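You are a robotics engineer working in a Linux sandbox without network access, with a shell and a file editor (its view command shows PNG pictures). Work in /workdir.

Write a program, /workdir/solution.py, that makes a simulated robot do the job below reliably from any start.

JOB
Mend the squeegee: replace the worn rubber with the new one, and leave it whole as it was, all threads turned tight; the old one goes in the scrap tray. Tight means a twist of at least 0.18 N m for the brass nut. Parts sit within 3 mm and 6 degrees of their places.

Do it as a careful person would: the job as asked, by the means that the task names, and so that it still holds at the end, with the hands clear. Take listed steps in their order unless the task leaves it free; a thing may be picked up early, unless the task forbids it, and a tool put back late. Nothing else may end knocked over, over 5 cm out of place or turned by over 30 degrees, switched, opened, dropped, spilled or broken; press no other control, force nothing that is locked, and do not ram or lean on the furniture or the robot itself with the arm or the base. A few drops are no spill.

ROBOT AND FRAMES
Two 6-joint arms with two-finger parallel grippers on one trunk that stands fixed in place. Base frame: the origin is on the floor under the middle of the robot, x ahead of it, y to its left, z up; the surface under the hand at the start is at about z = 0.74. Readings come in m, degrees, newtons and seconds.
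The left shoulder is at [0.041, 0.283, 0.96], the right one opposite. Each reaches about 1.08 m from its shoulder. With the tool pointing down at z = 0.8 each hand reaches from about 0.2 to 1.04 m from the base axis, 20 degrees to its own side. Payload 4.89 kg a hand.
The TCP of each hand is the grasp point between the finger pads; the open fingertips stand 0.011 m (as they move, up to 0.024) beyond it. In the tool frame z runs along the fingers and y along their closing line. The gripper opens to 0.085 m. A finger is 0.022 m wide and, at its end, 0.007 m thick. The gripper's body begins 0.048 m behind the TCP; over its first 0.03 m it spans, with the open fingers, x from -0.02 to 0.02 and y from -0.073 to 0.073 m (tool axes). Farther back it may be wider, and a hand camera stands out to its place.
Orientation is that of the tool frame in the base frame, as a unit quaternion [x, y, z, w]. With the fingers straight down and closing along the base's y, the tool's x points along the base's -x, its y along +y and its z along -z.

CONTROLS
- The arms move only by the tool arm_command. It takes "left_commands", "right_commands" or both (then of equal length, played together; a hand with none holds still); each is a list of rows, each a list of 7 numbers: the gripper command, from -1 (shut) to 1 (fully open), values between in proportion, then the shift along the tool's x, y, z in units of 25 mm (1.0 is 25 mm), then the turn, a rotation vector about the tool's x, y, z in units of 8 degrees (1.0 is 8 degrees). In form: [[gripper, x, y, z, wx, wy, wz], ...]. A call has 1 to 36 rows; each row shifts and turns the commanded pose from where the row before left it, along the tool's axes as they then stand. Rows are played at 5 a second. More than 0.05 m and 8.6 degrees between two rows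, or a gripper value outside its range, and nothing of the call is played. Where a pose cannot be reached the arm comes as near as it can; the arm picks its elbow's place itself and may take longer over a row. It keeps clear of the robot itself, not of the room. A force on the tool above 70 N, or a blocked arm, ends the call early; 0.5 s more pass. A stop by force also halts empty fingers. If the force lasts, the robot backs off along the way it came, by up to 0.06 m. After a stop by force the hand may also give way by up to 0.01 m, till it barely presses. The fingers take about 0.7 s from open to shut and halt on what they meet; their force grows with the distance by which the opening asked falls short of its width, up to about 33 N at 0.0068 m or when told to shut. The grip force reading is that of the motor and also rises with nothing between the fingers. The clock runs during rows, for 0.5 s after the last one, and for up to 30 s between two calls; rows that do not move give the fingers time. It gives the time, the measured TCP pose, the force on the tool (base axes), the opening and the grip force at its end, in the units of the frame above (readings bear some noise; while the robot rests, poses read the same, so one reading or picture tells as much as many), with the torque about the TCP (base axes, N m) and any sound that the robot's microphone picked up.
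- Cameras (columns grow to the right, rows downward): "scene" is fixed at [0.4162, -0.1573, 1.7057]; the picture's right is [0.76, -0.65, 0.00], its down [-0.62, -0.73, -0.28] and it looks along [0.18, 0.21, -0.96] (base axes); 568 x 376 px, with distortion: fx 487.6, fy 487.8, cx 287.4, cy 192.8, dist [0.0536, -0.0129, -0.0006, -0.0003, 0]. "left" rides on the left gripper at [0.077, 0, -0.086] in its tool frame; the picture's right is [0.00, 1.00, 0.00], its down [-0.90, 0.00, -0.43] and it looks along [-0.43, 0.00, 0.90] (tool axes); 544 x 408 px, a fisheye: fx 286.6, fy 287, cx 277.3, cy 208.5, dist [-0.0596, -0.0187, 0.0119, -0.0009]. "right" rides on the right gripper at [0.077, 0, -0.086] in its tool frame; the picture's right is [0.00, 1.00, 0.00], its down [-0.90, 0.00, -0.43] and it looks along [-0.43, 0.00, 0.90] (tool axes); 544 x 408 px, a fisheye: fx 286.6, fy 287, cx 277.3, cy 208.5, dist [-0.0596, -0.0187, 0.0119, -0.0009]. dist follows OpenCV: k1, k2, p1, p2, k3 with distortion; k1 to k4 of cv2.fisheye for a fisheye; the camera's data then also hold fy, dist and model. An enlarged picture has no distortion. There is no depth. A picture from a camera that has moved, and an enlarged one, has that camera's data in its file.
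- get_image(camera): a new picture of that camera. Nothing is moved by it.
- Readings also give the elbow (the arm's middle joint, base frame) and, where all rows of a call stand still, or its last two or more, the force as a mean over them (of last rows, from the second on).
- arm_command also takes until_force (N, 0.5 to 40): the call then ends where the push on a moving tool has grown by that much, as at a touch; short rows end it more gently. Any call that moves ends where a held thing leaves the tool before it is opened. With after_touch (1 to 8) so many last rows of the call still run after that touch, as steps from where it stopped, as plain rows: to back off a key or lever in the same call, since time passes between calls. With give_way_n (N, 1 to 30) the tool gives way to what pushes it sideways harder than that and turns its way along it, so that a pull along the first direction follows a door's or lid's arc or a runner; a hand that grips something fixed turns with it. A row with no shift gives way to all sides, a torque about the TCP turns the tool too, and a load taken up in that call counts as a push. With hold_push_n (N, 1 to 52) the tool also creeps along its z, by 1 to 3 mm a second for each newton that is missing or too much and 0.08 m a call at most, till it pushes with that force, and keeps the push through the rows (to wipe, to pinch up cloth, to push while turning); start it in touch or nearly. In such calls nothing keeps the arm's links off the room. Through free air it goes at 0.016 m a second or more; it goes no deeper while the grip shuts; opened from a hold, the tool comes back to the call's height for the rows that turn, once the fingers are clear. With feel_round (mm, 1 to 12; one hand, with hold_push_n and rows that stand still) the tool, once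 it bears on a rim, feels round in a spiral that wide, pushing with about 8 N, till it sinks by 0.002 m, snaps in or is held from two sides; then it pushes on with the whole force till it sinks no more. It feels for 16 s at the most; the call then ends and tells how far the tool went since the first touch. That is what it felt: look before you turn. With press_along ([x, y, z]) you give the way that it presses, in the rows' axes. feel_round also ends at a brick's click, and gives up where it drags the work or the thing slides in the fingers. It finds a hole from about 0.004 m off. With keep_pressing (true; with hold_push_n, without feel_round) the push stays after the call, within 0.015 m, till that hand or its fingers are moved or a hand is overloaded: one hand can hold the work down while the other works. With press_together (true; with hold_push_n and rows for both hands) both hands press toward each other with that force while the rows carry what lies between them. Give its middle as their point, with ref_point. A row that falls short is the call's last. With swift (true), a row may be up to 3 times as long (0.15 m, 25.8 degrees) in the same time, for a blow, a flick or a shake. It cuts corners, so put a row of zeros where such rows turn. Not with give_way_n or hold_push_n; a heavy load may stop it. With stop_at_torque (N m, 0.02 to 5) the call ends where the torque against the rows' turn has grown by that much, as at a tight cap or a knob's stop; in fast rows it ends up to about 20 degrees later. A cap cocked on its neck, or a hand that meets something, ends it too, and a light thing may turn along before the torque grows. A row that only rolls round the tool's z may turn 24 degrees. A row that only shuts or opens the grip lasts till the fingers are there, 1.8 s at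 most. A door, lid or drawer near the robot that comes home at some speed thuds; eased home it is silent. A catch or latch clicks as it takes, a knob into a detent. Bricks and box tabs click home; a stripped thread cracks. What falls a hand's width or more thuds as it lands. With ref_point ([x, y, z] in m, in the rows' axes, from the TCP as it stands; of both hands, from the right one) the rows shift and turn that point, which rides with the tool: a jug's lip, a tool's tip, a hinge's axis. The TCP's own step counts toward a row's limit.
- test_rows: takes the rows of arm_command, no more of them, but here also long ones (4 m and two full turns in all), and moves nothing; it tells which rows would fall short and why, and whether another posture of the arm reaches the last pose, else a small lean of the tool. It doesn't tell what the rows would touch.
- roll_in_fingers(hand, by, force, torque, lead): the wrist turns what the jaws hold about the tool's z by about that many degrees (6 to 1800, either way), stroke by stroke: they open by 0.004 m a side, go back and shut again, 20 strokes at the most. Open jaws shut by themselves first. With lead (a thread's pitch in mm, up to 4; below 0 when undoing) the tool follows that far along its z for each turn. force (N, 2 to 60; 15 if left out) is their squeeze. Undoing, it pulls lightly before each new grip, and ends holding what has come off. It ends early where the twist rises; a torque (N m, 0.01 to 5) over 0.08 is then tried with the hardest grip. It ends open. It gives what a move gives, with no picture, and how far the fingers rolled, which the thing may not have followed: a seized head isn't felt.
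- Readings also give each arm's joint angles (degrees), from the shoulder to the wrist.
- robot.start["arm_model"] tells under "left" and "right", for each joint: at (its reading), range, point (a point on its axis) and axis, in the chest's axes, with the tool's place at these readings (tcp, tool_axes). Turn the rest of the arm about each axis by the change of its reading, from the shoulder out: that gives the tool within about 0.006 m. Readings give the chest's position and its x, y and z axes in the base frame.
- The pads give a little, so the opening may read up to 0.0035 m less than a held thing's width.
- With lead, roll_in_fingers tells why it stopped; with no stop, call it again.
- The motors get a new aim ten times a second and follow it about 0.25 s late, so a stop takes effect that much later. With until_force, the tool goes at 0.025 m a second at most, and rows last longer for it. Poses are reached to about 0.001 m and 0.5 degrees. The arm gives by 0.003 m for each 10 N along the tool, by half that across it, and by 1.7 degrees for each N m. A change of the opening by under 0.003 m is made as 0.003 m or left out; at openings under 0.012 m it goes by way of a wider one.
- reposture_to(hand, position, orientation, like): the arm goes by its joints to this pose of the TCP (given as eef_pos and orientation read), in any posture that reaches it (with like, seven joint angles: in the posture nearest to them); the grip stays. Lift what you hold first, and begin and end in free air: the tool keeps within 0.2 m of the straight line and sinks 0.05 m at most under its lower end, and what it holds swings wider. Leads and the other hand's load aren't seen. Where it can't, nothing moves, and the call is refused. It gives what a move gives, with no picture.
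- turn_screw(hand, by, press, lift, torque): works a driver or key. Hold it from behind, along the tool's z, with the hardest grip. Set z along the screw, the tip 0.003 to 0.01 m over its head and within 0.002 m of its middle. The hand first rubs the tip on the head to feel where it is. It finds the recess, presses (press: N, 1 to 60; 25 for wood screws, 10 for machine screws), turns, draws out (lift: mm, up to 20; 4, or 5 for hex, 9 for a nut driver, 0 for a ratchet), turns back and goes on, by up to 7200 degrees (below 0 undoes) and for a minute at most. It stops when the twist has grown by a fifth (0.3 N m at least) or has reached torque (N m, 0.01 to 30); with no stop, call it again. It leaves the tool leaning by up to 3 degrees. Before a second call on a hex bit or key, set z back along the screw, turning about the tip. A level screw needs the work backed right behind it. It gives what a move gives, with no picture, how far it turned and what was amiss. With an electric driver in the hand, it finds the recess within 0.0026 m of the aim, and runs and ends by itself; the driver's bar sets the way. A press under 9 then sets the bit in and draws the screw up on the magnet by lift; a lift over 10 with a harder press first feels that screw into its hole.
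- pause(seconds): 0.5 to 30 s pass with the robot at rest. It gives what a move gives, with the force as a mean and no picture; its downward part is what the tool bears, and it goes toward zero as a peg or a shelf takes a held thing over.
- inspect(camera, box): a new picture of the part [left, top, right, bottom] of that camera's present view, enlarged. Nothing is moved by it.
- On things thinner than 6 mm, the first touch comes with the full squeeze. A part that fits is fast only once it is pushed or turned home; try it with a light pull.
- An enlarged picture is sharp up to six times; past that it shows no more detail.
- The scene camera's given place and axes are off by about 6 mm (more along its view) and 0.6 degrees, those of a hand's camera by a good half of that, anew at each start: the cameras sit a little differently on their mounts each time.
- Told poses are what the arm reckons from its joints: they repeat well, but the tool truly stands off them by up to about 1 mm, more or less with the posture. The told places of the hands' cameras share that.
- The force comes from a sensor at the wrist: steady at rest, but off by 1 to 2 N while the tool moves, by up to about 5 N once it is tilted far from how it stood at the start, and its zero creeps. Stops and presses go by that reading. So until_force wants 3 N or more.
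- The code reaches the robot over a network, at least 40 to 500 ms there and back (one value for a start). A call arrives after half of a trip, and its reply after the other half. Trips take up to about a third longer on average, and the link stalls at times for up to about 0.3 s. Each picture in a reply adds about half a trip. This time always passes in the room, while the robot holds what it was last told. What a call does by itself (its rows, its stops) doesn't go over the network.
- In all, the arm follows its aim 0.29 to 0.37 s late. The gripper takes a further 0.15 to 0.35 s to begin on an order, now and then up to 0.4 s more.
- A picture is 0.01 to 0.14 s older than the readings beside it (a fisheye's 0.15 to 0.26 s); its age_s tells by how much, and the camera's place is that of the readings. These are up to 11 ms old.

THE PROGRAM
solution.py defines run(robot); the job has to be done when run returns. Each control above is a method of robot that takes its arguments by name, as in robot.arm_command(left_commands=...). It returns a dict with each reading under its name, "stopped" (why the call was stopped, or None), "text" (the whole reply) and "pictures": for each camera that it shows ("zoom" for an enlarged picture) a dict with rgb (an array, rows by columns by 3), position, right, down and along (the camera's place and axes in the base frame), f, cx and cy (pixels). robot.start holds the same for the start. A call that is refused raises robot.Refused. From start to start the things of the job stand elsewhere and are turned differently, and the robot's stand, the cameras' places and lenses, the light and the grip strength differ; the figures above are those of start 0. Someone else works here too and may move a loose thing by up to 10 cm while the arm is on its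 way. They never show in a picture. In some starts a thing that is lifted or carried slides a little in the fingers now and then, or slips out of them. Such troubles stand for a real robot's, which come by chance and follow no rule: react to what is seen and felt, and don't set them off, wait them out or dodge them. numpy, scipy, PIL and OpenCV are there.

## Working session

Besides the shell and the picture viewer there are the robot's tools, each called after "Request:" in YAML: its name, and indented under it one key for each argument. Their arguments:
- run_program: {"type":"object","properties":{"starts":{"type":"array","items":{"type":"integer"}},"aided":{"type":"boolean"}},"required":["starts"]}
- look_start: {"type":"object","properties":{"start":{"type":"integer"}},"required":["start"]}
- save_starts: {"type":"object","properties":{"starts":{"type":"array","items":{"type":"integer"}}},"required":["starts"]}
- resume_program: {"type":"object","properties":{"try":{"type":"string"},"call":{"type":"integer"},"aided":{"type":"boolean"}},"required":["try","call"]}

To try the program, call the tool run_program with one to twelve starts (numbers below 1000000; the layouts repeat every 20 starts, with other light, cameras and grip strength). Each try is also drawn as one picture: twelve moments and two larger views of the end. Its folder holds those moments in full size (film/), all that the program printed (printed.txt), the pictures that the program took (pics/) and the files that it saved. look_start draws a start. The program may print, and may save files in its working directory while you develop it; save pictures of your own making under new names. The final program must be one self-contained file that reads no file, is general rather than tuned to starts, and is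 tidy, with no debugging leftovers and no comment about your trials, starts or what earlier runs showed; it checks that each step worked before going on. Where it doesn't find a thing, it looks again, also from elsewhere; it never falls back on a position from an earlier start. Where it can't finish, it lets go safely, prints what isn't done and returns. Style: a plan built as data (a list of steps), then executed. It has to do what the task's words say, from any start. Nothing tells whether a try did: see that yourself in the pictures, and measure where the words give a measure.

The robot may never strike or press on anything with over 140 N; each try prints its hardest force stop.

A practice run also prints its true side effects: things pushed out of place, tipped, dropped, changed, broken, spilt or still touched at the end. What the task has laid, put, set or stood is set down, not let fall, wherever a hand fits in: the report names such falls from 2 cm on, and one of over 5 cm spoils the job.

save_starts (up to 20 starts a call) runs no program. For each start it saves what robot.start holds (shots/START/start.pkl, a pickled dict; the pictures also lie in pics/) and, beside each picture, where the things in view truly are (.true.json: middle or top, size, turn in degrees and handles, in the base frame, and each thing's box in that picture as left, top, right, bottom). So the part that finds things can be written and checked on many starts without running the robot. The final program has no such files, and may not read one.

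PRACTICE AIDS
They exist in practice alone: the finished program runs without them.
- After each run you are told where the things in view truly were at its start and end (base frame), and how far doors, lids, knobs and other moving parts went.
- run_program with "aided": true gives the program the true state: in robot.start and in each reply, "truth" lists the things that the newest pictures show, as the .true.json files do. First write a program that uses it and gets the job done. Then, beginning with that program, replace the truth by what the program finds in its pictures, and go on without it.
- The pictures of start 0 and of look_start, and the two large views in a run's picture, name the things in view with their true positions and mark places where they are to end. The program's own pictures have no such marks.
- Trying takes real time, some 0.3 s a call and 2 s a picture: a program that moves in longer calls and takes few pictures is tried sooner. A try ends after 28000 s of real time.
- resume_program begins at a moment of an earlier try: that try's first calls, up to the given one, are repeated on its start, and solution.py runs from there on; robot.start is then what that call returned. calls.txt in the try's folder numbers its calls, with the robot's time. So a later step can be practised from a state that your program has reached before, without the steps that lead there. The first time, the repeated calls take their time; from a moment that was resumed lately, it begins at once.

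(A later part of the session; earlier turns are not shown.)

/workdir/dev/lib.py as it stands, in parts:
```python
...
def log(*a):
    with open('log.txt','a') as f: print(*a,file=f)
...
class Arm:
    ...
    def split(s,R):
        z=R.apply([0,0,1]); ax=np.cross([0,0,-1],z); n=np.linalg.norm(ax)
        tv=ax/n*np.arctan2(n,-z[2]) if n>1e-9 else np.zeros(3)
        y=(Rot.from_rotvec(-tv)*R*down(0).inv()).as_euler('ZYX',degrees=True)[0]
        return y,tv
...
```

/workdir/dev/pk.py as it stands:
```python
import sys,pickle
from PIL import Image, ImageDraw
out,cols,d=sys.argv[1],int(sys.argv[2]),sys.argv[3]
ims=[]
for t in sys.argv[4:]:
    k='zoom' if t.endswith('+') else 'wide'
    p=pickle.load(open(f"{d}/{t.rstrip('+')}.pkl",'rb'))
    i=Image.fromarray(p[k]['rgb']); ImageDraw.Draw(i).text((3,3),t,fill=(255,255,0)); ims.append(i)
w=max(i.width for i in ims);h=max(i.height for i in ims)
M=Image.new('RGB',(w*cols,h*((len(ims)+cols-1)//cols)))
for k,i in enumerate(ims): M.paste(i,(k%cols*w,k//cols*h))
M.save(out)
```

Request:
run_program:
  starts: [1,3,4,5,6,7,8,9,10,11,12,14]
  aided: true

```text
start 1: the program ran to its end; ended at 162 s after 86 calls; force stops 0; side effects: none; picture: runs/010_start1/film.png
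truly, at the start (base frame, m): new rubber middle [0.631, -0.205, 0.764], turned 0.0 degrees; clamp bar middle [0.629, 0.01, 0.774], turned -90.0 degrees; brass nut middle [0.629, 0.085, 0.789], turned -90.0 degrees; brass nut middle [0.629, 0.01, 0.789], turned -90.0 degrees; brass nut middle [0.629, -0.065, 0.789], turned -90.0 degrees; worn rubber middle [0.639, 0.01, 0.764], turned -90.0 degrees; scrap top [0.631, 0.25, 0.756], turned -90.0 degrees; scrap tray middle [0.631, 0.25, 0.766], turned -90.0 degrees; squeegee handle middle [0.605, 0.01, 0.77], turned -90.0 degrees; number two stencil middle [0.396, 0.4, 0.748], turned -94.0 degrees; mending board middle [0.631, 0.01, 0.752], turned -90.0 degrees; letter a stencil middle [0.636, 0.54, 0.748], turned -178.0 degrees
truly, at the end (base frame, m): new rubber middle [0.662, -0.021, 0.775], turned -90.0 degrees; clamp bar middle [0.629, 0.011, 0.774], turned -90.0 degrees; brass nut middle [0.628, 0.086, 0.789], turned -92.0 degrees; brass nut middle [0.629, 0.011, 0.789], turned -90.0 degrees; brass nut middle [0.521, -0.064, 0.762], turned 69.0 degrees; worn rubber middle [0.639, 0.011, 0.764], turned -90.0 degrees; scrap top [0.631, 0.25, 0.756], turned -90.0 degrees; mending board middle [0.631, 0.01, 0.752], turned -90.0 degrees; squeegee handle middle [0.605, 0.011, 0.77], turned -90.0 degrees; squeegee leaflet middle [0.885, -0.008, 0.873], turned -89.0 degrees; number two stencil middle [0.396, 0.4, 0.748], turned -94.0 degrees; scrap tray middle [0.631, 0.25, 0.766], turned -90.0 degrees; letter a stencil middle [0.636, 0.54, 0.748], turned -178.0 degrees

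start 3: the program ran to its end; ended at 216 s after 111 calls; force stops 0; side effects: none; picture: runs/010_start3/film.png
truly, at the start (base frame, m): new rubber middle [0.631, -0.155, 0.764], turned 0.0 degrees; clamp bar middle [0.629, 0.06, 0.774], turned -90.0 degrees; brass nut middle [0.629, 0.135, 0.789], turned -90.0 degrees; brass nut middle [0.629, 0.06, 0.789], turned -90.0 degrees; brass nut middle [0.629, -0.015, 0.789], turned -90.0 degrees; worn rubber middle [0.639, 0.06, 0.764], turned -90.0 degrees; scrap top [0.631, 0.3, 0.756], turned -90.0 degrees; scrap tray middle [0.631, 0.3, 0.766], turned -90.0 degrees; number two stencil middle [0.396, 0.45, 0.748], turned -94.0 degrees; squeegee handle middle [0.605, 0.06, 0.77], turned -90.0 degrees; mending board middle [0.631, 0.06, 0.752], turned -90.0 degrees
truly, at the end (base frame, m): new rubber middle [0.632, -0.155, 0.764], turned 0.0 degrees; clamp bar middle [0.629, 0.06, 0.774], turned -90.0 degrees; brass nut middle [0.629, 0.135, 0.789], turned -90.0 degrees; brass nut middle [0.629, 0.06, 0.789], turned -90.0 degrees; brass nut middle [0.521, -0.014, 0.762], turned 69.0 degrees; worn rubber middle [0.639, 0.06, 0.764], turned -90.0 degrees; scrap top [0.631, 0.3, 0.756], turned -90.0 degrees; squeegee handle middle [0.605, 0.06, 0.77], turned -90.0 degrees; mending board middle [0.631, 0.06, 0.752], turned -90.0 degrees; number two stencil middle [0.396, 0.45, 0.748], turned -94.0 degrees; scrap tray middle [0.631, 0.3, 0.766], turned -90.0 degrees; letter a stencil middle [0.636, 0.59, 0.748], turned -178.0 degrees; squeegee leaflet middle [0.891, 0.06, 0.873], turned -92.0 degrees

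start 4: the program ran to its end; ended at 201 s after 112 calls; force stops 0; side effects: none; picture: runs/010_start4/film.png
truly, at the start (base frame, m): new rubber middle [0.731, -0.255, 0.764], turned 0.0 degrees; clamp bar middle [0.729, -0.04, 0.774], turned -90.0 degrees; brass nut middle [0.729, 0.035, 0.789], turned -90.0 degrees; brass nut middle [0.729, -0.04, 0.789], turned -90.0 degrees; brass nut middle [0.729, -0.115, 0.789], turned -90.0 degrees; worn rubber middle [0.739, -0.04, 0.764], turned -90.0 degrees; scrap top [0.731, 0.2, 0.756], turned -90.0 degrees; scrap tray middle [0.731, 0.2, 0.766], turned -90.0 degrees; squeegee handle middle [0.705, -0.04, 0.77], turned -90.0 degrees; number two stencil middle [0.496, 0.35, 0.748], turned -94.0 degrees; mending board middle [0.731, -0.04, 0.752], turned -90.0 degrees; letter a stencil middle [0.736, 0.49, 0.748], turned -178.0 degrees
truly, at the end (base frame, m): new rubber middle [0.732, -0.257, 0.764], turned 0.0 degrees; clamp bar middle [0.728, -0.041, 0.774], turned -90.0 degrees; brass nut middle [0.729, 0.034, 0.789], turned -90.0 degrees; brass nut middle [0.728, -0.041, 0.789], turned -90.0 degrees; brass nut middle [0.62, -0.115, 0.762], turned 68.0 degrees; worn rubber middle [0.738, -0.041, 0.764], turned -90.0 degrees; scrap top [0.731, 0.2, 0.756], turned -90.0 degrees; squeegee handle middle [0.704, -0.041, 0.77], turned -90.0 degrees; mending board middle [0.731, -0.04, 0.752], turned -90.0 degrees; number two stencil middle [0.496, 0.35, 0.748], turned -94.0 degrees; squeegee leaflet middle [0.991, -0.054, 0.873], turned -89.0 degrees; letter a stencil middle [0.736, 0.49, 0.748], turned -178.0 degrees; scrap tray middle [0.731, 0.2, 0.766], turned -90.0 degrees

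start 5: the program ran to its end; ended at 206 s after 111 calls; force stops 0; side effects: none; picture: runs/010_start5/film.png
truly, at the start (base frame, m): new rubber middle [0.731, -0.155, 0.764], turned 0.0 degrees; clamp bar middle [0.729, 0.06, 0.774], turned -90.0 degrees; brass nut middle [0.729, 0.135, 0.789], turned -90.0 degrees; brass nut middle [0.729, 0.06, 0.789], turned -90.0 degrees; brass nut middle [0.729, -0.015, 0.789], turned -90.0 degrees; worn rubber middle [0.739, 0.06, 0.764], turned -90.0 degrees; scrap top [0.731, 0.3, 0.756], turned -90.0 degrees; scrap tray middle [0.731, 0.3, 0.766], turned -90.0 degrees; number two stencil middle [0.496, 0.45, 0.748], turned -94.0 degrees; letter a stencil middle [0.736, 0.59, 0.748], turned -178.0 degrees; squeegee handle middle [0.705, 0.06, 0.77], turned -90.0 degrees
truly, at the end (base frame, m): new rubber middle [0.731, -0.156, 0.764], turned 0.0 degrees; clamp bar middle [0.729, 0.06, 0.774], turned -90.0 degrees; brass nut middle [0.729, 0.135, 0.789], turned -90.0 degrees; brass nut middle [0.729, 0.06, 0.789], turned -90.0 degrees; brass nut middle [0.622, -0.015, 0.762], turned 69.0 degrees; worn rubber middle [0.739, 0.06, 0.764], turned -90.0 degrees; scrap top [0.731, 0.3, 0.756], turned -90.0 degrees; squeegee handle middle [0.705, 0.06, 0.77], turned -90.0 degrees; mending board middle [0.731, 0.06, 0.752], turned -90.0 degrees; number two stencil middle [0.496, 0.45, 0.748], turned -94.0 degrees; squeegee leaflet middle [0.992, -0.047, 0.873], turned -89.0 degrees; scrap tray middle [0.731, 0.3, 0.766], turned -90.0 degrees; letter a stencil middle [0.736, 0.59, 0.748], turned -178.0 degrees

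start 6: the program ran to its end; ended at 209 s after 111 calls; force stops 0; side effects: none; picture: runs/010_start6/film.png
truly, at the start (base frame, m): new rubber middle [0.681, -0.205, 0.764], turned 0.0 degrees; clamp bar middle [0.679, 0.01, 0.774], turned -90.0 degrees; brass nut middle [0.679, 0.085, 0.789], turned -90.0 degrees; brass nut middle [0.679, 0.01, 0.789], turned -90.0 degrees; brass nut middle [0.679, -0.065, 0.789], turned -90.0 degrees; worn rubber middle [0.689, 0.01, 0.764], turned -90.0 degrees; scrap top [0.681, 0.25, 0.756], turned -90.0 degrees; scrap tray middle [0.681, 0.25, 0.766], turned -90.0 degrees; number two stencil middle [0.446, 0.4, 0.748], turned -94.0 degrees; squeegee handle middle [0.655, 0.01, 0.77], turned -90.0 degrees; mending board middle [0.681, 0.01, 0.752], turned -90.0 degrees; letter a stencil middle [0.686, 0.54, 0.748], turned -178.0 degrees; squeegee leaflet middle [0.944, -0.073, 0.873], turned -90.0 degrees
truly, at the end (base frame, m): new rubber middle [0.681, -0.203, 0.764], turned 0.0 degrees; clamp bar middle [0.679, 0.01, 0.774], turned -90.0 degrees; brass nut middle [0.679, 0.085, 0.789], turned -90.0 degrees; brass nut middle [0.679, 0.01, 0.789], turned -90.0 degrees; brass nut middle [0.571, -0.064, 0.762], turned 68.0 degrees; worn rubber middle [0.689, 0.01, 0.764], turned -90.0 degrees; scrap top [0.681, 0.25, 0.756], turned -90.0 degrees; squeegee handle middle [0.655, 0.01, 0.77], turned -90.0 degrees; mending board middle [0.681, 0.01, 0.752], turned -90.0 degrees; number two stencil middle [0.446, 0.4, 0.748], turned -94.0 degrees; squeegee leaflet middle [0.944, -0.073, 0.873], turned -90.0 degrees; letter a stencil middle [0.686, 0.54, 0.748], turned -178.0 degrees; scrap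 tray middle [0.681, 0.25, 0.766], turned -90.0 degrees

start 7: the program ran to its end; ended at 225 s after 114 calls; force stops 0; side effects: none; picture: runs/010_start7/film.png
truly, at the start (base frame, m): new rubber middle [0.631, -0.205, 0.764], turned 0.0 degrees; clamp bar middle [0.629, 0.01, 0.774], turned -90.0 degrees; brass nut middle [0.629, 0.085, 0.789], turned -90.0 degrees; brass nut middle [0.629, 0.01, 0.789], turned -90.0 degrees; brass nut middle [0.629, -0.065, 0.789], turned -90.0 degrees; worn rubber middle [0.639, 0.01, 0.764], turned -90.0 degrees; scrap top [0.631, 0.25, 0.756], turned -90.0 degrees; scrap tray middle [0.631, 0.25, 0.766], turned -90.0 degrees; squeegee handle middle [0.605, 0.01, 0.77], turned -90.0 degrees; number two stencil middle [0.396, 0.4, 0.748], turned -94.0 degrees; mending board middle [0.631, 0.01, 0.752], turned -90.0 degrees; letter a stencil middle [0.636, 0.54, 0.748], turned -178.0 degrees; squeegee leaflet middle [0.904, -0.002, 0.873], turned -90.0 degrees
truly, at the end (base frame, m): new rubber middle [0.631, -0.205, 0.764], turned 0.0 degrees; clamp bar middle [0.629, 0.01, 0.774], turned -90.0 degrees; brass nut middle [0.629, 0.085, 0.789], turned -90.0 degrees; brass nut middle [0.629, 0.01, 0.789], turned -90.0 degrees; brass nut middle [0.521, -0.066, 0.762], turned 68.0 degrees; worn rubber middle [0.639, 0.01, 0.764], turned -90.0 degrees; scrap top [0.631, 0.25, 0.756], turned -90.0 degrees; squeegee handle middle [0.605, 0.01, 0.77], turned -90.0 degrees; mending board middle [0.631, 0.01, 0.752], turned -90.0 degrees; number two stencil middle [0.396, 0.4, 0.748], turned -94.0 degrees; letter a stencil middle [0.636, 0.54, 0.748], turned -178.0 degrees; scrap tray middle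 [0.631, 0.25, 0.766], turned -90.0 degrees; squeegee leaflet middle [0.904, -0.002, 0.873], turned -90.0 degrees

start 8: the program ran to its end; ended at 157 s after 84 calls; force stops 0; side effects: none; picture: runs/010_start8/film.png
truly, at the start (base frame, m): new rubber middle [0.731, -0.155, 0.764], turned 0.0 degrees; clamp bar middle [0.729, 0.06, 0.774], turned -90.0 degrees; brass nut middle [0.729, 0.135, 0.789], turned -90.0 degrees; brass nut middle [0.729, 0.06, 0.789], turned -90.0 degrees; brass nut middle [0.729, -0.015, 0.789], turned -90.0 degrees; worn rubber middle [0.739, 0.06, 0.764], turned -90.0 degrees; scrap top [0.731, 0.3, 0.756], turned -90.0 degrees; scrap tray middle [0.731, 0.3, 0.766], turned -90.0 degrees; number two stencil middle [0.496, 0.45, 0.748], turned -94.0 degrees; squeegee handle middle [0.705, 0.06, 0.77], turned -90.0 degrees; mending board middle [0.731, 0.06, 0.752], turned -90.0 degrees
truly, at the end (base frame, m): new rubber middle [0.736, -0.029, 0.789], turned -52.0 degrees; clamp bar middle [0.729, 0.06, 0.774], turned -90.0 degrees; brass nut middle [0.729, 0.135, 0.789], turned -90.0 degrees; brass nut middle [0.729, 0.06, 0.789], turned -90.0 degrees; brass nut middle [0.621, -0.015, 0.762], turned 68.0 degrees; worn rubber middle [0.739, 0.06, 0.764], turned -90.0 degrees; scrap top [0.731, 0.3, 0.756], turned -90.0 degrees; squeegee handle middle [0.705, 0.06, 0.77], turned -90.0 degrees; mending board middle [0.731, 0.06, 0.752], turned -90.0 degrees; number two stencil middle [0.496, 0.45, 0.748], turned -94.0 degrees; squeegee leaflet middle [0.99, 0.04, 0.873], turned -90.0 degrees; scrap tray middle [0.731, 0.3, 0.766], turned -90.0 degrees; letter a stencil middle [0.736, 0.59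, 0.748], turned -178.0 degrees

start 9: the program ran to its end; ended at 185 s after 108 calls; force stops 0; side effects: none; picture: runs/010_start9/film.png
truly, at the start (base frame, m): new rubber middle [0.631, -0.255, 0.764], turned 0.0 degrees; clamp bar middle [0.629, -0.04, 0.774], turned -90.0 degrees; brass nut middle [0.629, 0.035, 0.789], turned -90.0 degrees; brass nut middle [0.629, -0.04, 0.789], turned -90.0 degrees; brass nut middle [0.629, -0.115, 0.789], turned -90.0 degrees; worn rubber middle [0.639, -0.04, 0.764], turned -90.0 degrees; scrap top [0.631, 0.2, 0.756], turned -90.0 degrees; scrap tray middle [0.631, 0.2, 0.766], turned -90.0 degrees; squeegee handle middle [0.605, -0.04, 0.77], turned -90.0 degrees; number two stencil middle [0.396, 0.35, 0.748], turned -94.0 degrees; mending board middle [0.631, -0.04, 0.752], turned -90.0 degrees; letter a stencil middle [0.636, 0.49, 0.748], turned -178.0 degrees; squeegee leaflet middle [0.899, -0.028, 0.873], turned -90.0 degrees
truly, at the end (base frame, m): new rubber middle [0.632, -0.166, 0.781], turned -38.0 degrees; clamp bar middle [0.629, -0.04, 0.774], turned -90.0 degrees; brass nut middle [0.628, 0.035, 0.789], turned -90.0 degrees; brass nut middle [0.629, -0.04, 0.789], turned -90.0 degrees; brass nut middle [0.521, -0.115, 0.762], turned 69.0 degrees; worn rubber middle [0.639, -0.04, 0.764], turned -90.0 degrees; scrap top [0.631, 0.2, 0.756], turned -90.0 degrees; squeegee handle middle [0.605, -0.04, 0.77], turned -90.0 degrees; mending board middle [0.631, -0.04, 0.752], turned -90.0 degrees; number two stencil middle [0.396, 0.35, 0.748], turned -94.0 degrees; letter a stencil middle [0.636, 0.49, 0.748], turned -178.0 degrees; squeegee leaflet middle [0.899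, -0.028, 0.873], turned -90.0 degrees; scrap tray middle [0.631, 0.2, 0.766], turned -90.0 degrees

start 10: the program ran to its end; ended at 197 s after 105 calls; force stops 0; side effects: none; picture: runs/010_start10/film.png
truly, at the start (base frame, m): new rubber middle [0.631, -0.155, 0.764], turned 0.0 degrees; clamp bar middle [0.629, 0.06, 0.774], turned -90.0 degrees; brass nut middle [0.629, 0.135, 0.789], turned -90.0 degrees; brass nut middle [0.629, 0.06, 0.789], turned -90.0 degrees; brass nut middle [0.629, -0.015, 0.789], turned -90.0 degrees; worn rubber middle [0.639, 0.06, 0.764], turned -90.0 degrees; scrap top [0.631, 0.3, 0.756], turned -90.0 degrees; scrap tray middle [0.631, 0.3, 0.766], turned -90.0 degrees; number two stencil middle [0.396, 0.45, 0.748], turned -94.0 degrees; squeegee handle middle [0.605, 0.06, 0.77], turned -90.0 degrees; mending board middle [0.631, 0.06, 0.752], turned -90.0 degrees; letter a stencil middle [0.636, 0.59, 0.748], turned -178.0 degrees; squeegee leaflet middle [0.896, 0.087, 0.873], turned -91.0 degrees
truly, at the end (base frame, m): new rubber middle [0.632, -0.155, 0.764], turned 0.0 degrees; clamp bar middle [0.629, 0.06, 0.774], turned -90.0 degrees; brass nut middle [0.629, 0.135, 0.789], turned -90.0 degrees; brass nut middle [0.629, 0.06, 0.789], turned -90.0 degrees; brass nut middle [0.521, -0.015, 0.762], turned 69.0 degrees; worn rubber middle [0.639, 0.06, 0.764], turned -90.0 degrees; scrap top [0.631, 0.3, 0.756], turned -90.0 degrees; squeegee handle middle [0.605, 0.06, 0.77], turned -90.0 degrees; mending board middle [0.631, 0.06, 0.752], turned -90.0 degrees; number two stencil middle [0.396, 0.45, 0.748], turned -94.0 degrees; scrap tray middle [0.631, 0.3, 0.766],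 turned -90.0 degrees; letter a stencil middle [0.636, 0.59, 0.748], turned -178.0 degrees; squeegee leaflet middle [0.896, 0.087, 0.873], turned -91.0 degrees

start 11: the program ran to its end; ended at 147 s after 83 calls; force stops 0; side effects: none; picture: runs/010_start11/film.png
truly, at the start (base frame, m): new rubber middle [0.731, -0.105, 0.764], turned 0.0 degrees; clamp bar middle [0.729, 0.11, 0.774], turned -90.0 degrees; brass nut middle [0.729, 0.185, 0.789], turned -90.0 degrees; brass nut middle [0.729, 0.11, 0.789], turned -90.0 degrees; brass nut middle [0.729, 0.035, 0.789], turned -90.0 degrees; worn rubber middle [0.739, 0.11, 0.764], turned -90.0 degrees; scrap top [0.731, 0.35, 0.756], turned -90.0 degrees; scrap tray middle [0.731, 0.35, 0.766], turned -90.0 degrees; number two stencil middle [0.496, 0.5, 0.748], turned -94.0 degrees; squeegee handle middle [0.705, 0.11, 0.77], turned -90.0 degrees; letter a stencil middle [0.736, 0.64, 0.748], turned -178.0 degrees; mending board middle [0.731, 0.11, 0.752], turned -90.0 degrees
truly, at the end (base frame, m): new rubber middle [0.734, -0.038, 0.776], turned -27.0 degrees; clamp bar middle [0.729, 0.109, 0.774], turned -90.0 degrees; brass nut middle [0.729, 0.184, 0.789], turned -90.0 degrees; brass nut middle [0.729, 0.109, 0.789], turned -90.0 degrees; brass nut middle [0.621, 0.034, 0.762], turned 68.0 degrees; worn rubber middle [0.739, 0.109, 0.764], turned -90.0 degrees; scrap top [0.731, 0.35, 0.756], turned -90.0 degrees; squeegee handle middle [0.705, 0.109, 0.77], turned -90.0 degrees; mending board middle [0.731, 0.11, 0.752], turned -90.0 degrees; number two stencil middle [0.496, 0.5, 0.748], turned -94.0 degrees; squeegee leaflet middle [0.996, 0.119, 0.873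], turned -89.0 degrees; scrap tray middle [0.731, 0.35, 0.766], turned -90.0 degrees; letter a stencil middle [0.736, 0.64, 0.748], turned -178.0 degrees

start 12: the program ran to its end; ended at 236 s after 114 calls; force stops 0; side effects: none; picture: runs/010_start12/film.png
truly, at the start (base frame, m): new rubber middle [0.631, -0.205, 0.764], turned 0.0 degrees; clamp bar middle [0.629, 0.01, 0.774], turned -90.0 degrees; brass nut middle [0.629, 0.085, 0.789], turned -90.0 degrees; brass nut middle [0.629, 0.01, 0.789], turned -90.0 degrees; brass nut middle [0.629, -0.065, 0.789], turned -90.0 degrees; worn rubber middle [0.639, 0.01, 0.764], turned -90.0 degrees; scrap top [0.631, 0.25, 0.756], turned -90.0 degrees; scrap tray middle [0.631, 0.25, 0.766], turned -90.0 degrees; squeegee handle middle [0.605, 0.01, 0.77], turned -90.0 degrees; mending board middle [0.631, 0.01, 0.752], turned -90.0 degrees; number two stencil middle [0.396, 0.4, 0.748], turned -94.0 degrees; squeegee leaflet middle [0.894, -0.005, 0.873], turned -91.0 degrees; letter a stencil middle [0.636, 0.54, 0.748], turned -178.0 degrees
truly, at the end (base frame, m): new rubber middle [0.633, -0.205, 0.764], turned 0.0 degrees; clamp bar middle [0.629, 0.01, 0.774], turned -90.0 degrees; brass nut middle [0.629, 0.085, 0.789], turned -90.0 degrees; brass nut middle [0.629, 0.01, 0.789], turned -90.0 degrees; brass nut middle [0.521, -0.066, 0.762], turned 69.0 degrees; worn rubber middle [0.639, 0.01, 0.764], turned -90.0 degrees; scrap top [0.631, 0.25, 0.756], turned -90.0 degrees; squeegee handle middle [0.605, 0.01, 0.77], turned -90.0 degrees; mending board middle [0.631, 0.01, 0.752], turned -90.0 degrees; number two stencil middle [0.396, 0.4, 0.748], turned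 -94.0 degrees; letter a stencil middle [0.636, 0.54, 0.748], turned -178.0 degrees; scrap tray middle [0.631, 0.25, 0.766], turned -90.0 degrees; squeegee leaflet middle [0.894, -0.005, 0.873], turned -91.0 degrees

start 14: the program ran to its end; ended at 176 s after 102 calls; force stops 0; side effects: none; picture: runs/010_start14/film.png
truly, at the start (base frame, m): new rubber middle [0.631, -0.305, 0.764], turned 0.0 degrees; clamp bar middle [0.629, -0.09, 0.774], turned -90.0 degrees; brass nut middle [0.629, -0.015, 0.789], turned -90.0 degrees; brass nut middle [0.629, -0.09, 0.789], turned -90.0 degrees; brass nut middle [0.629, -0.165, 0.789], turned -90.0 degrees; worn rubber middle [0.639, -0.09, 0.764], turned -90.0 degrees; scrap top [0.631, 0.15, 0.756], turned -90.0 degrees; scrap tray middle [0.631, 0.15, 0.766], turned -90.0 degrees; squeegee handle middle [0.605, -0.09, 0.77], turned -90.0 degrees; mending board middle [0.631, -0.09, 0.752], turned -90.0 degrees; letter a stencil middle [0.636, 0.44, 0.748], turned -178.0 degrees; number two stencil middle [0.396, 0.3, 0.748], turned -94.0 degrees; squeegee leaflet middle [0.892, -0.078, 0.873], turned -92.0 degrees
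truly, at the end (base frame, m): new rubber middle [0.64, -0.194, 0.786], turned -43.0 degrees; clamp bar middle [0.629, -0.09, 0.774], turned -90.0 degrees; brass nut middle [0.628, -0.015, 0.789], turned -90.0 degrees; brass nut middle [0.629, -0.09, 0.789], turned -90.0 degrees; brass nut middle [0.522, -0.165, 0.762], turned 69.0 degrees; worn rubber middle [0.639, -0.09, 0.764], turned -90.0 degrees; scrap top [0.631, 0.15, 0.756], turned -90.0 degrees; squeegee handle middle [0.605, -0.09, 0.77], turned -90.0 degrees; mending board middle [0.631, -0.09, 0.752], turned -90.0 degrees; number two stencil middle [0.396, 0.3, 0.748], turned -94.0 degrees; letter a stencil middle [0.636, 0.44, 0.748], turned -178.0 degrees; squeegee leaflet middle [0.892, -0.078, 0.873], turned -92.0 degrees; scrap tray middle [0.631, 0.15, 0.766], turned -90.0 degrees
```

```bash
cd /workdir; python3 - <<'EOF'
import glob,re
for d in sorted(glob.glob('runs/010_*')):
    out=[];last=None
    for l in open(d+'/log.txt'):
        m=re.match(r"\s+rel (\w+) \[(.*?)\] yaw (\S+) tilt (\S+) at \[(.*?)\] w (\S+) ?(.*)",l)
        if m:
            v=[float(x) for x in m[2].split()]+[float(m[3]),float(m[4])]
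            if last is None or max(abs(a-b) for a,b in zip(v,last))>1.9 or m[7]: out.append(f"{m[1]}{[round(x) for x in v]}"+(' LOST' if m[7] else '')); last=v
            else: out.append('.')
        elif l.startswith('new '): out.append('<'+l[4:].strip().replace(' ','')+'>') if not out or out[-1]!='<'+l[4:].strip().replace(' ','')+'>' else None
    print(d[9:],' '.join(out).replace(', ',','))
EOF
grep -h "rel.* w .* [a-z]" runs/010_start1/log.txt | cut -c60-400
```

```text
start1 nut[-1,1,18,-21,0] . . . . . nut[-1,0,88,-21,0] <[0.631,-0.205,0.764]0.00> new[0,0,20,0,0] . . . new[-28,23,57,-2,25] LOST new[-28,23,95,-2,25] <[0.662,-0.021,0.775]-90.025>
start10 nut[0,0,17,-22,0] . . . . . nut[0,0,88,-21,0] <[0.631,-0.155,0.764]0.00> new[0,0,20,0,0] . . . . . new[1,0,106,0,0] <[0.631,-0.155,0.764]0.00> new[0,0,19,0,0] . . . . . new[-1,-1,106,0,0]
start11 nut[0,0,18,-22,0] . . . . . nut[0,0,88,-22,0] <[0.731,-0.105,0.764]0.00> new[0,0,20,0,0] . . new[6,35,51,-14,14] LOST new[6,35,93,-14,14] <[0.734,-0.038,0.776]-27.014>
start12 nut[0,0,18,-21,0] . . . . . nut[1,0,88,-21,0] <[0.631,-0.205,0.764]0.00> new[-1,0,18,0,0] . . . . . new[-1,0,106,0,0] <[0.632,-0.205,0.764]0.00> new[0,0,20,0,0] . . . . . new[0,0,106,0,0]
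start14 nut[0,0,18,-21,0] . . . . . nut[0,-1,88,-21,0] <[0.631,-0.305,0.764]0.00> new[-1,0,19,0,0] . . . . . new[-2,1,106,0,0] <[0.632,-0.305,0.764]0.00> new[0,0,19,0,0] . . new[15,36,41,-12,15] LOST new[15,37,84,-12,15]
start3 nut[-1,0,18,-21,0] . . . . . nut[-1,-1,88,-21,0] <[0.631,-0.155,0.764]0.00> new[0,0,19,0,0] . . . . . new[0,1,106,0,0] <[0.631,-0.155,0.764]0.00> new[-1,0,20,0,0] . . . . . new[0,1,106,0,0]
start4 nut[1,1,17,-22,0] . . . . . nut[0,1,88,-22,0] <[0.731,-0.255,0.764]0.00> new[0,0,20,0,0] . . . . . new[-1,-2,106,0,0] <[0.731,-0.256,0.764]0.00> new[-1,-1,20,0,0] . new[-3,0,19,0,0] new[-1,-1,19,0,0] . . new[-2,0,106,0,0]
start5 nut[1,-1,17,-21,0] . nut[0,-1,19,-21,1] . . . nut[0,-1,88,-21,0] <[0.731,-0.155,0.764]0.00> new[0,0,20,0,0] . . . . . new[-1,0,106,0,0] <[0.732,-0.156,0.764]0.00> new[0,0,19,0,0] . . . . . new[1,0,106,0,0]
start6 nut[0,0,18,-22,0] . . . . . nut[-1,0,88,-22,0] <[0.681,-0.205,0.764]0.00> new[0,0,19,0,0] . . . . . new[1,0,106,0,0] <[0.68,-0.204,0.764]0.00> new[0,0,20,0,0] . . . . . new[0,0,106,0,0]
start7 nut[0,0,18,-21,0] . . . . . nut[1,0,88,-22,0] <[0.631,-0.205,0.764]0.00> new[0,-1,20,0,0] . . . . . new[-1,-1,106,0,0] <[0.631,-0.205,0.764]0.00> new[0,0,19,0,0] . . . . . new[0,-1,106,0,0]
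start8 nut[0,0,18,-21,0] . . . . . nut[0,-1,88,-22,0] <[0.731,-0.155,0.764]0.00> new[0,-1,20,0,0] . new[-32,-14,40,16,17] LOST new[-32,-14,82,15,17] <[0.736,-0.029,0.789]-52.017>
start9 nut[0,0,17,-22,0] . . . . . nut[0,0,89,-21,0] <[0.631,-0.255,0.764]0.00> new[0,-1,20,0,0] . . . . . new[0,-1,106,0,0] <[0.631,-0.255,0.764]0.00> new[0,0,20,0,0] . . . . new[12,22,46,-12,11] LOST new[12,22,89,-12,11]
-0.021, 0.775] w 0.0 stopped in row 12 (right hand): the held thing left the tool; the commanded pose is now the measured one
```

```bash
cd /workdir; python3 dev/pk.py v/a.png 3 runs 010_start1/new_end0 010_start8/new_end0 010_start9/new_end1 010_start11/new_end0 010_start14/new_end1 010_start5/right_survey; python3 dev/pk.py v/b.png 3 runs 010_start1/nut_on+ 010_start8/nut_held+ 010_start9/nut_parked+ 009_start14/nuto0+ 008_start14/bare+ 009_start14/bar_before+
```

```text
(no output)
```

View /workdir/v/a.png

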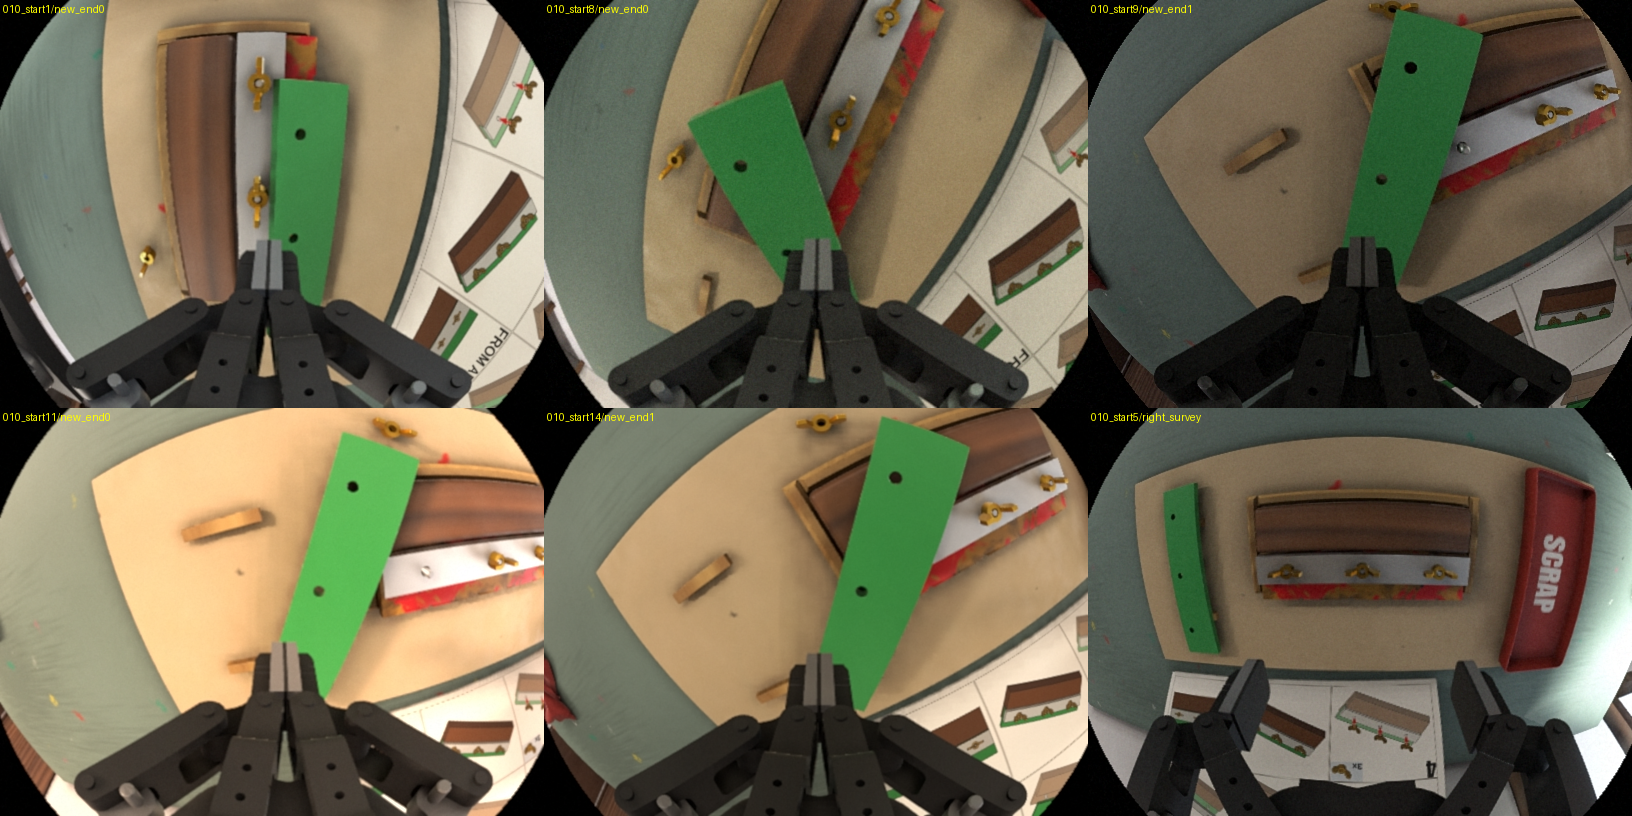

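View /workdir/v/b.png

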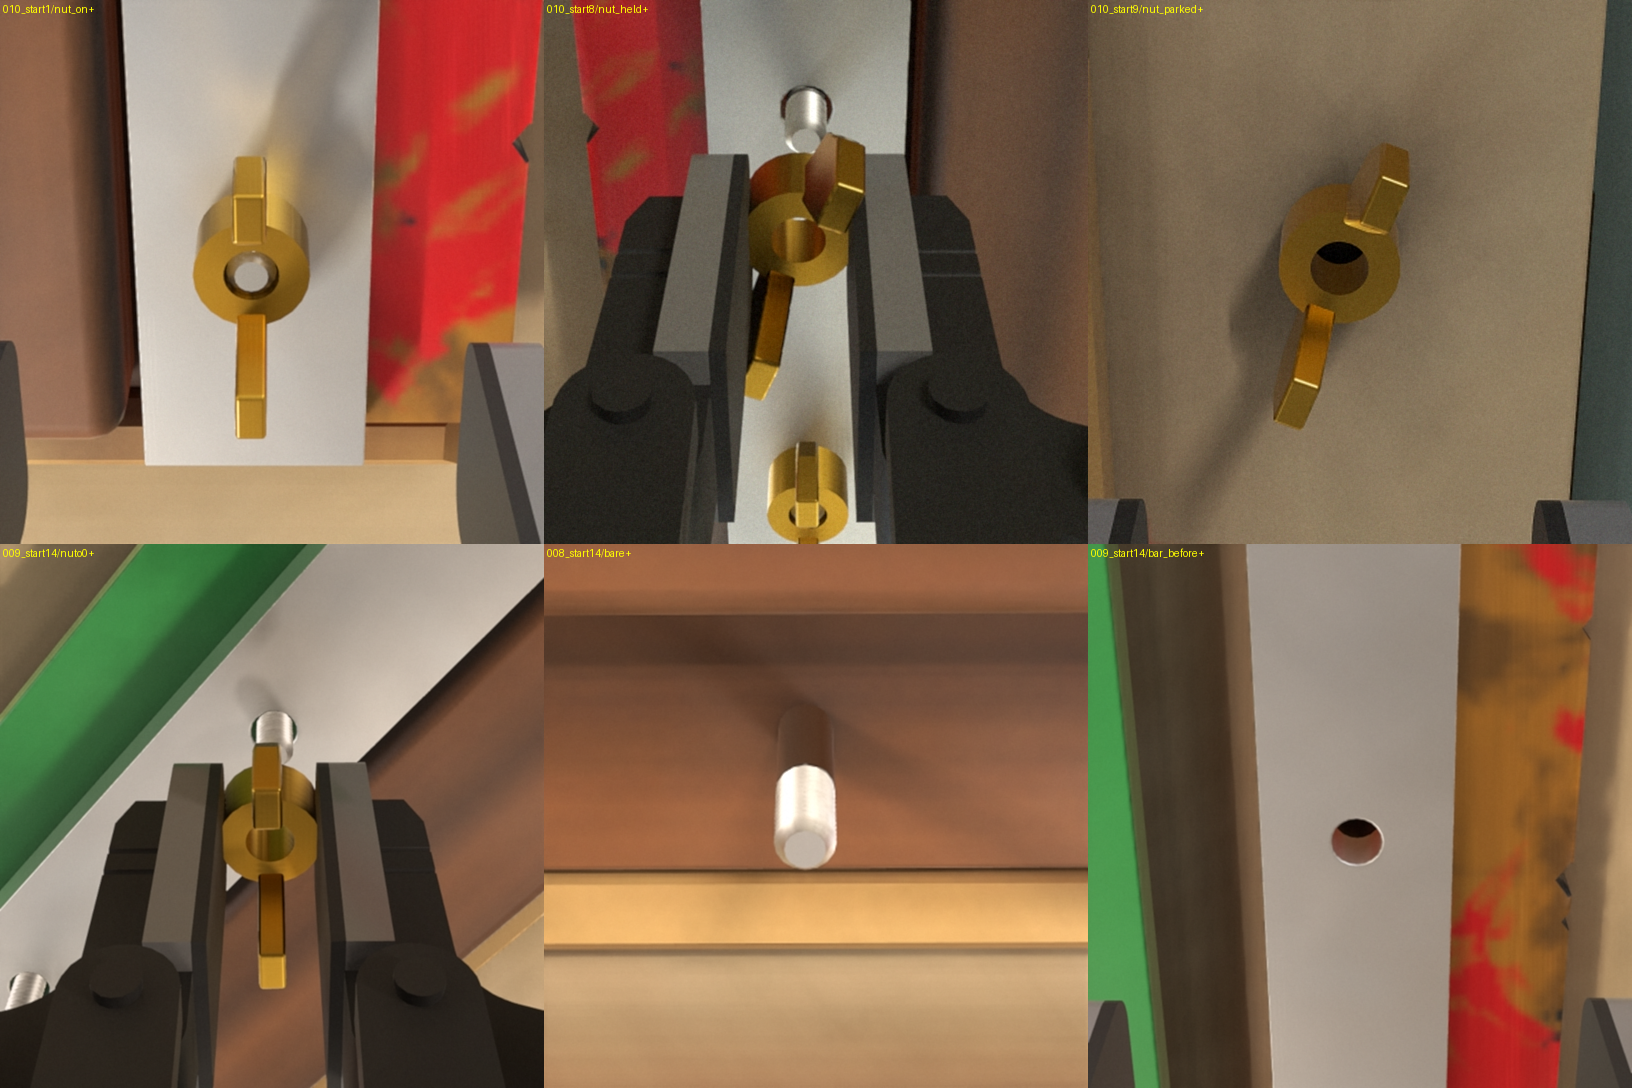

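```bash
cd /workdir; cat > dev/col.py <<'EOF'
import pickle,glob,json,numpy as np,cv2
from PIL import Image
def proj(c,P):
    q=(P-c['position'])@np.array([c['right'],c['down'],c['along']]).T
    r=np.hypot(q[:,0],q[:,1]); th=np.arctan2(r,q[:,2]); k=c['dist']
    d=th*(1+k[0]*th**2+k[1]*th**4+k[2]*th**6+k[3]*th**8)/r
    return np.c_[c['cx']+c['f']*d*q[:,0],c['cy']+c['fy']*d*q[:,1]]
rng=np.random.default_rng(0)
regs={'board':(.06,.1,-.1,.1,.752),'ridge':(-.055,-.028,-.09,.09,.776),'bar':(-.006,.006,.03,.045,.779),'green':(-.08,.08,-.23,-.2,.769),'tray':(-.11,-.08,.21,.27,.756),'table':(-.25,-.17,-.2,.2,.74),'worn':(.022,.031,-.1,.1,.769)}
fs=sorted(glob.glob('runs/0*/*_survey.pkl'))
print(' '*16+''.join(f'{k:>17s}' for k in regs))
for f in fs:
    p=pickle.load(open(f,'rb')); c=p['wide']; t=p['truth']; t=t['things'] if isinstance(t,dict) else t
    o=np.array([x for x in t if x['name']=='clamp bar'][0]['centre']); s=''
    L=np.log(cv2.GaussianBlur(c['rgb'].astype(np.float32),(0,0),1)+8)
    for k,(a,b,c0,d,z) in regs.items():
        P=np.c_[o[0]+rng.uniform(a,b,300),o[1]+rng.uniform(c0,d,300),np.full(300,z)]
        u=proj(c,P).round().astype(int); u=u[(u[:,0]>=0)&(u[:,0]<544)&(u[:,1]>=0)&(u[:,1]<408)]
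        v=L[u[:,1],u[:,0]]; s+=f"  {np.median(v[:,0]-v[:,1]):5.2f} {np.median(v[:,1]-v[:,2]):5.2f} {np.exp(np.median(v.max(1)))-8:3.0f}"
    print(f"{f[9:-11]:16s}{s}")
EOF
python3 dev/col.py
```

```text
                            board            ridge              bar            green             tray            table             worn
start0/left        0.15  0.25 136   0.36  0.28  83   0.04  0.02 126  -0.77  0.62 114   0.90  0.07 130  -0.11  0.07 102   0.80  0.37 110
start0/right       0.17  0.26 159   0.38  0.29  96   0.06  0.04 140  -0.74  0.63 122   0.92  0.09 138  -0.08  0.08 120   0.84  0.35 121
start14/left       0.13  0.23 147   0.33  0.25  95   0.00 -0.00 147  -0.78  0.61 121   0.88  0.06 141  -0.13  0.06 115   0.64  0.39 117
start14/right      0.18  0.31 176   0.40  0.34 110   0.06  0.08 165  -0.72  0.69 132   0.96  0.15 159  -0.07  0.13 123   0.62  0.37 132
start2/left        0.12  0.26 115   0.31  0.29  66  -0.00  0.04 110  -0.77  0.63  93   0.93  0.10 179  -0.16  0.08 106   0.69  0.25  96
start2/right       0.16  0.26 120   0.36  0.30  71   0.03  0.03 103  -0.76  0.63  88   0.99  0.09 159  -0.12  0.06  93   0.71  0.22  86
start1/right       0.15  0.27 175   0.36  0.30 110   0.04  0.06 159  -0.74  0.64 134   0.93  0.12 184  -0.11  0.09 127   0.84  0.32 138
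start10/right      0.11  0.21 136   0.30  0.23  81  -0.01  0.01 134  -0.83  0.57 111   0.81  0.05 130  -0.16  0.03 107   0.67  0.41 113
start11/right      0.23  0.32 223   0.44  0.35 124   0.11  0.09 178  -0.65  0.72 154   0.92  0.13 172  -0.02  0.16 138   0.63  0.54 168
start12/right      0.15  0.25 142   0.35  0.28  85   0.03  0.02 126  -0.77  0.62 109   0.94  0.08 144  -0.12  0.07 103   0.54  0.19 104
start14/right      0.18  0.30 179   0.39  0.33 111   0.07  0.07 167  -0.71  0.69 135   0.95  0.14 160  -0.07  0.13 125   0.67  0.29 137
start3/right       0.14  0.27 147   0.34  0.30  84   0.00  0.03 117  -0.75  0.65 118   0.87  0.08 125  -0.13  0.09 105   0.58  0.44 111
start4/right       0.07  0.20 157   0.28  0.24  88  -0.03 -0.00 142  -0.86  0.56 127   0.80  0.05 122  -0.19  0.02 103   0.44  0.10 112
start5/right       0.14  0.24 122   0.34  0.26  64   0.01  0.01  98  -0.76  0.61  98   0.82  0.04  97  -0.12  0.06  84   0.69  0.35  89
start6/right       0.15  0.24 150   0.35  0.26  80   0.04  0.03 121  -0.76  0.62 110   0.94  0.09 154  -0.11  0.06 104   0.74  0.39 118
start7/right       0.14  0.24 162   0.36  0.26  97   0.03  0.02 143  -0.75  0.62 128   0.93  0.07 155  -0.11  0.06 116   0.68  0.43 125
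start8/right       0.15  0.29 145   0.34  0.32  84   0.02  0.08 125  -0.74  0.67 109   0.82  0.10 111  -0.11  0.12  98   0.72  0.41 110
start9/right       0.15  0.23 114   0.35  0.27  72   0.03  0.02 101  -0.76  0.59  87   0.91  0.12 174  -0.11  0.07  91   0.61  0.45  94
```

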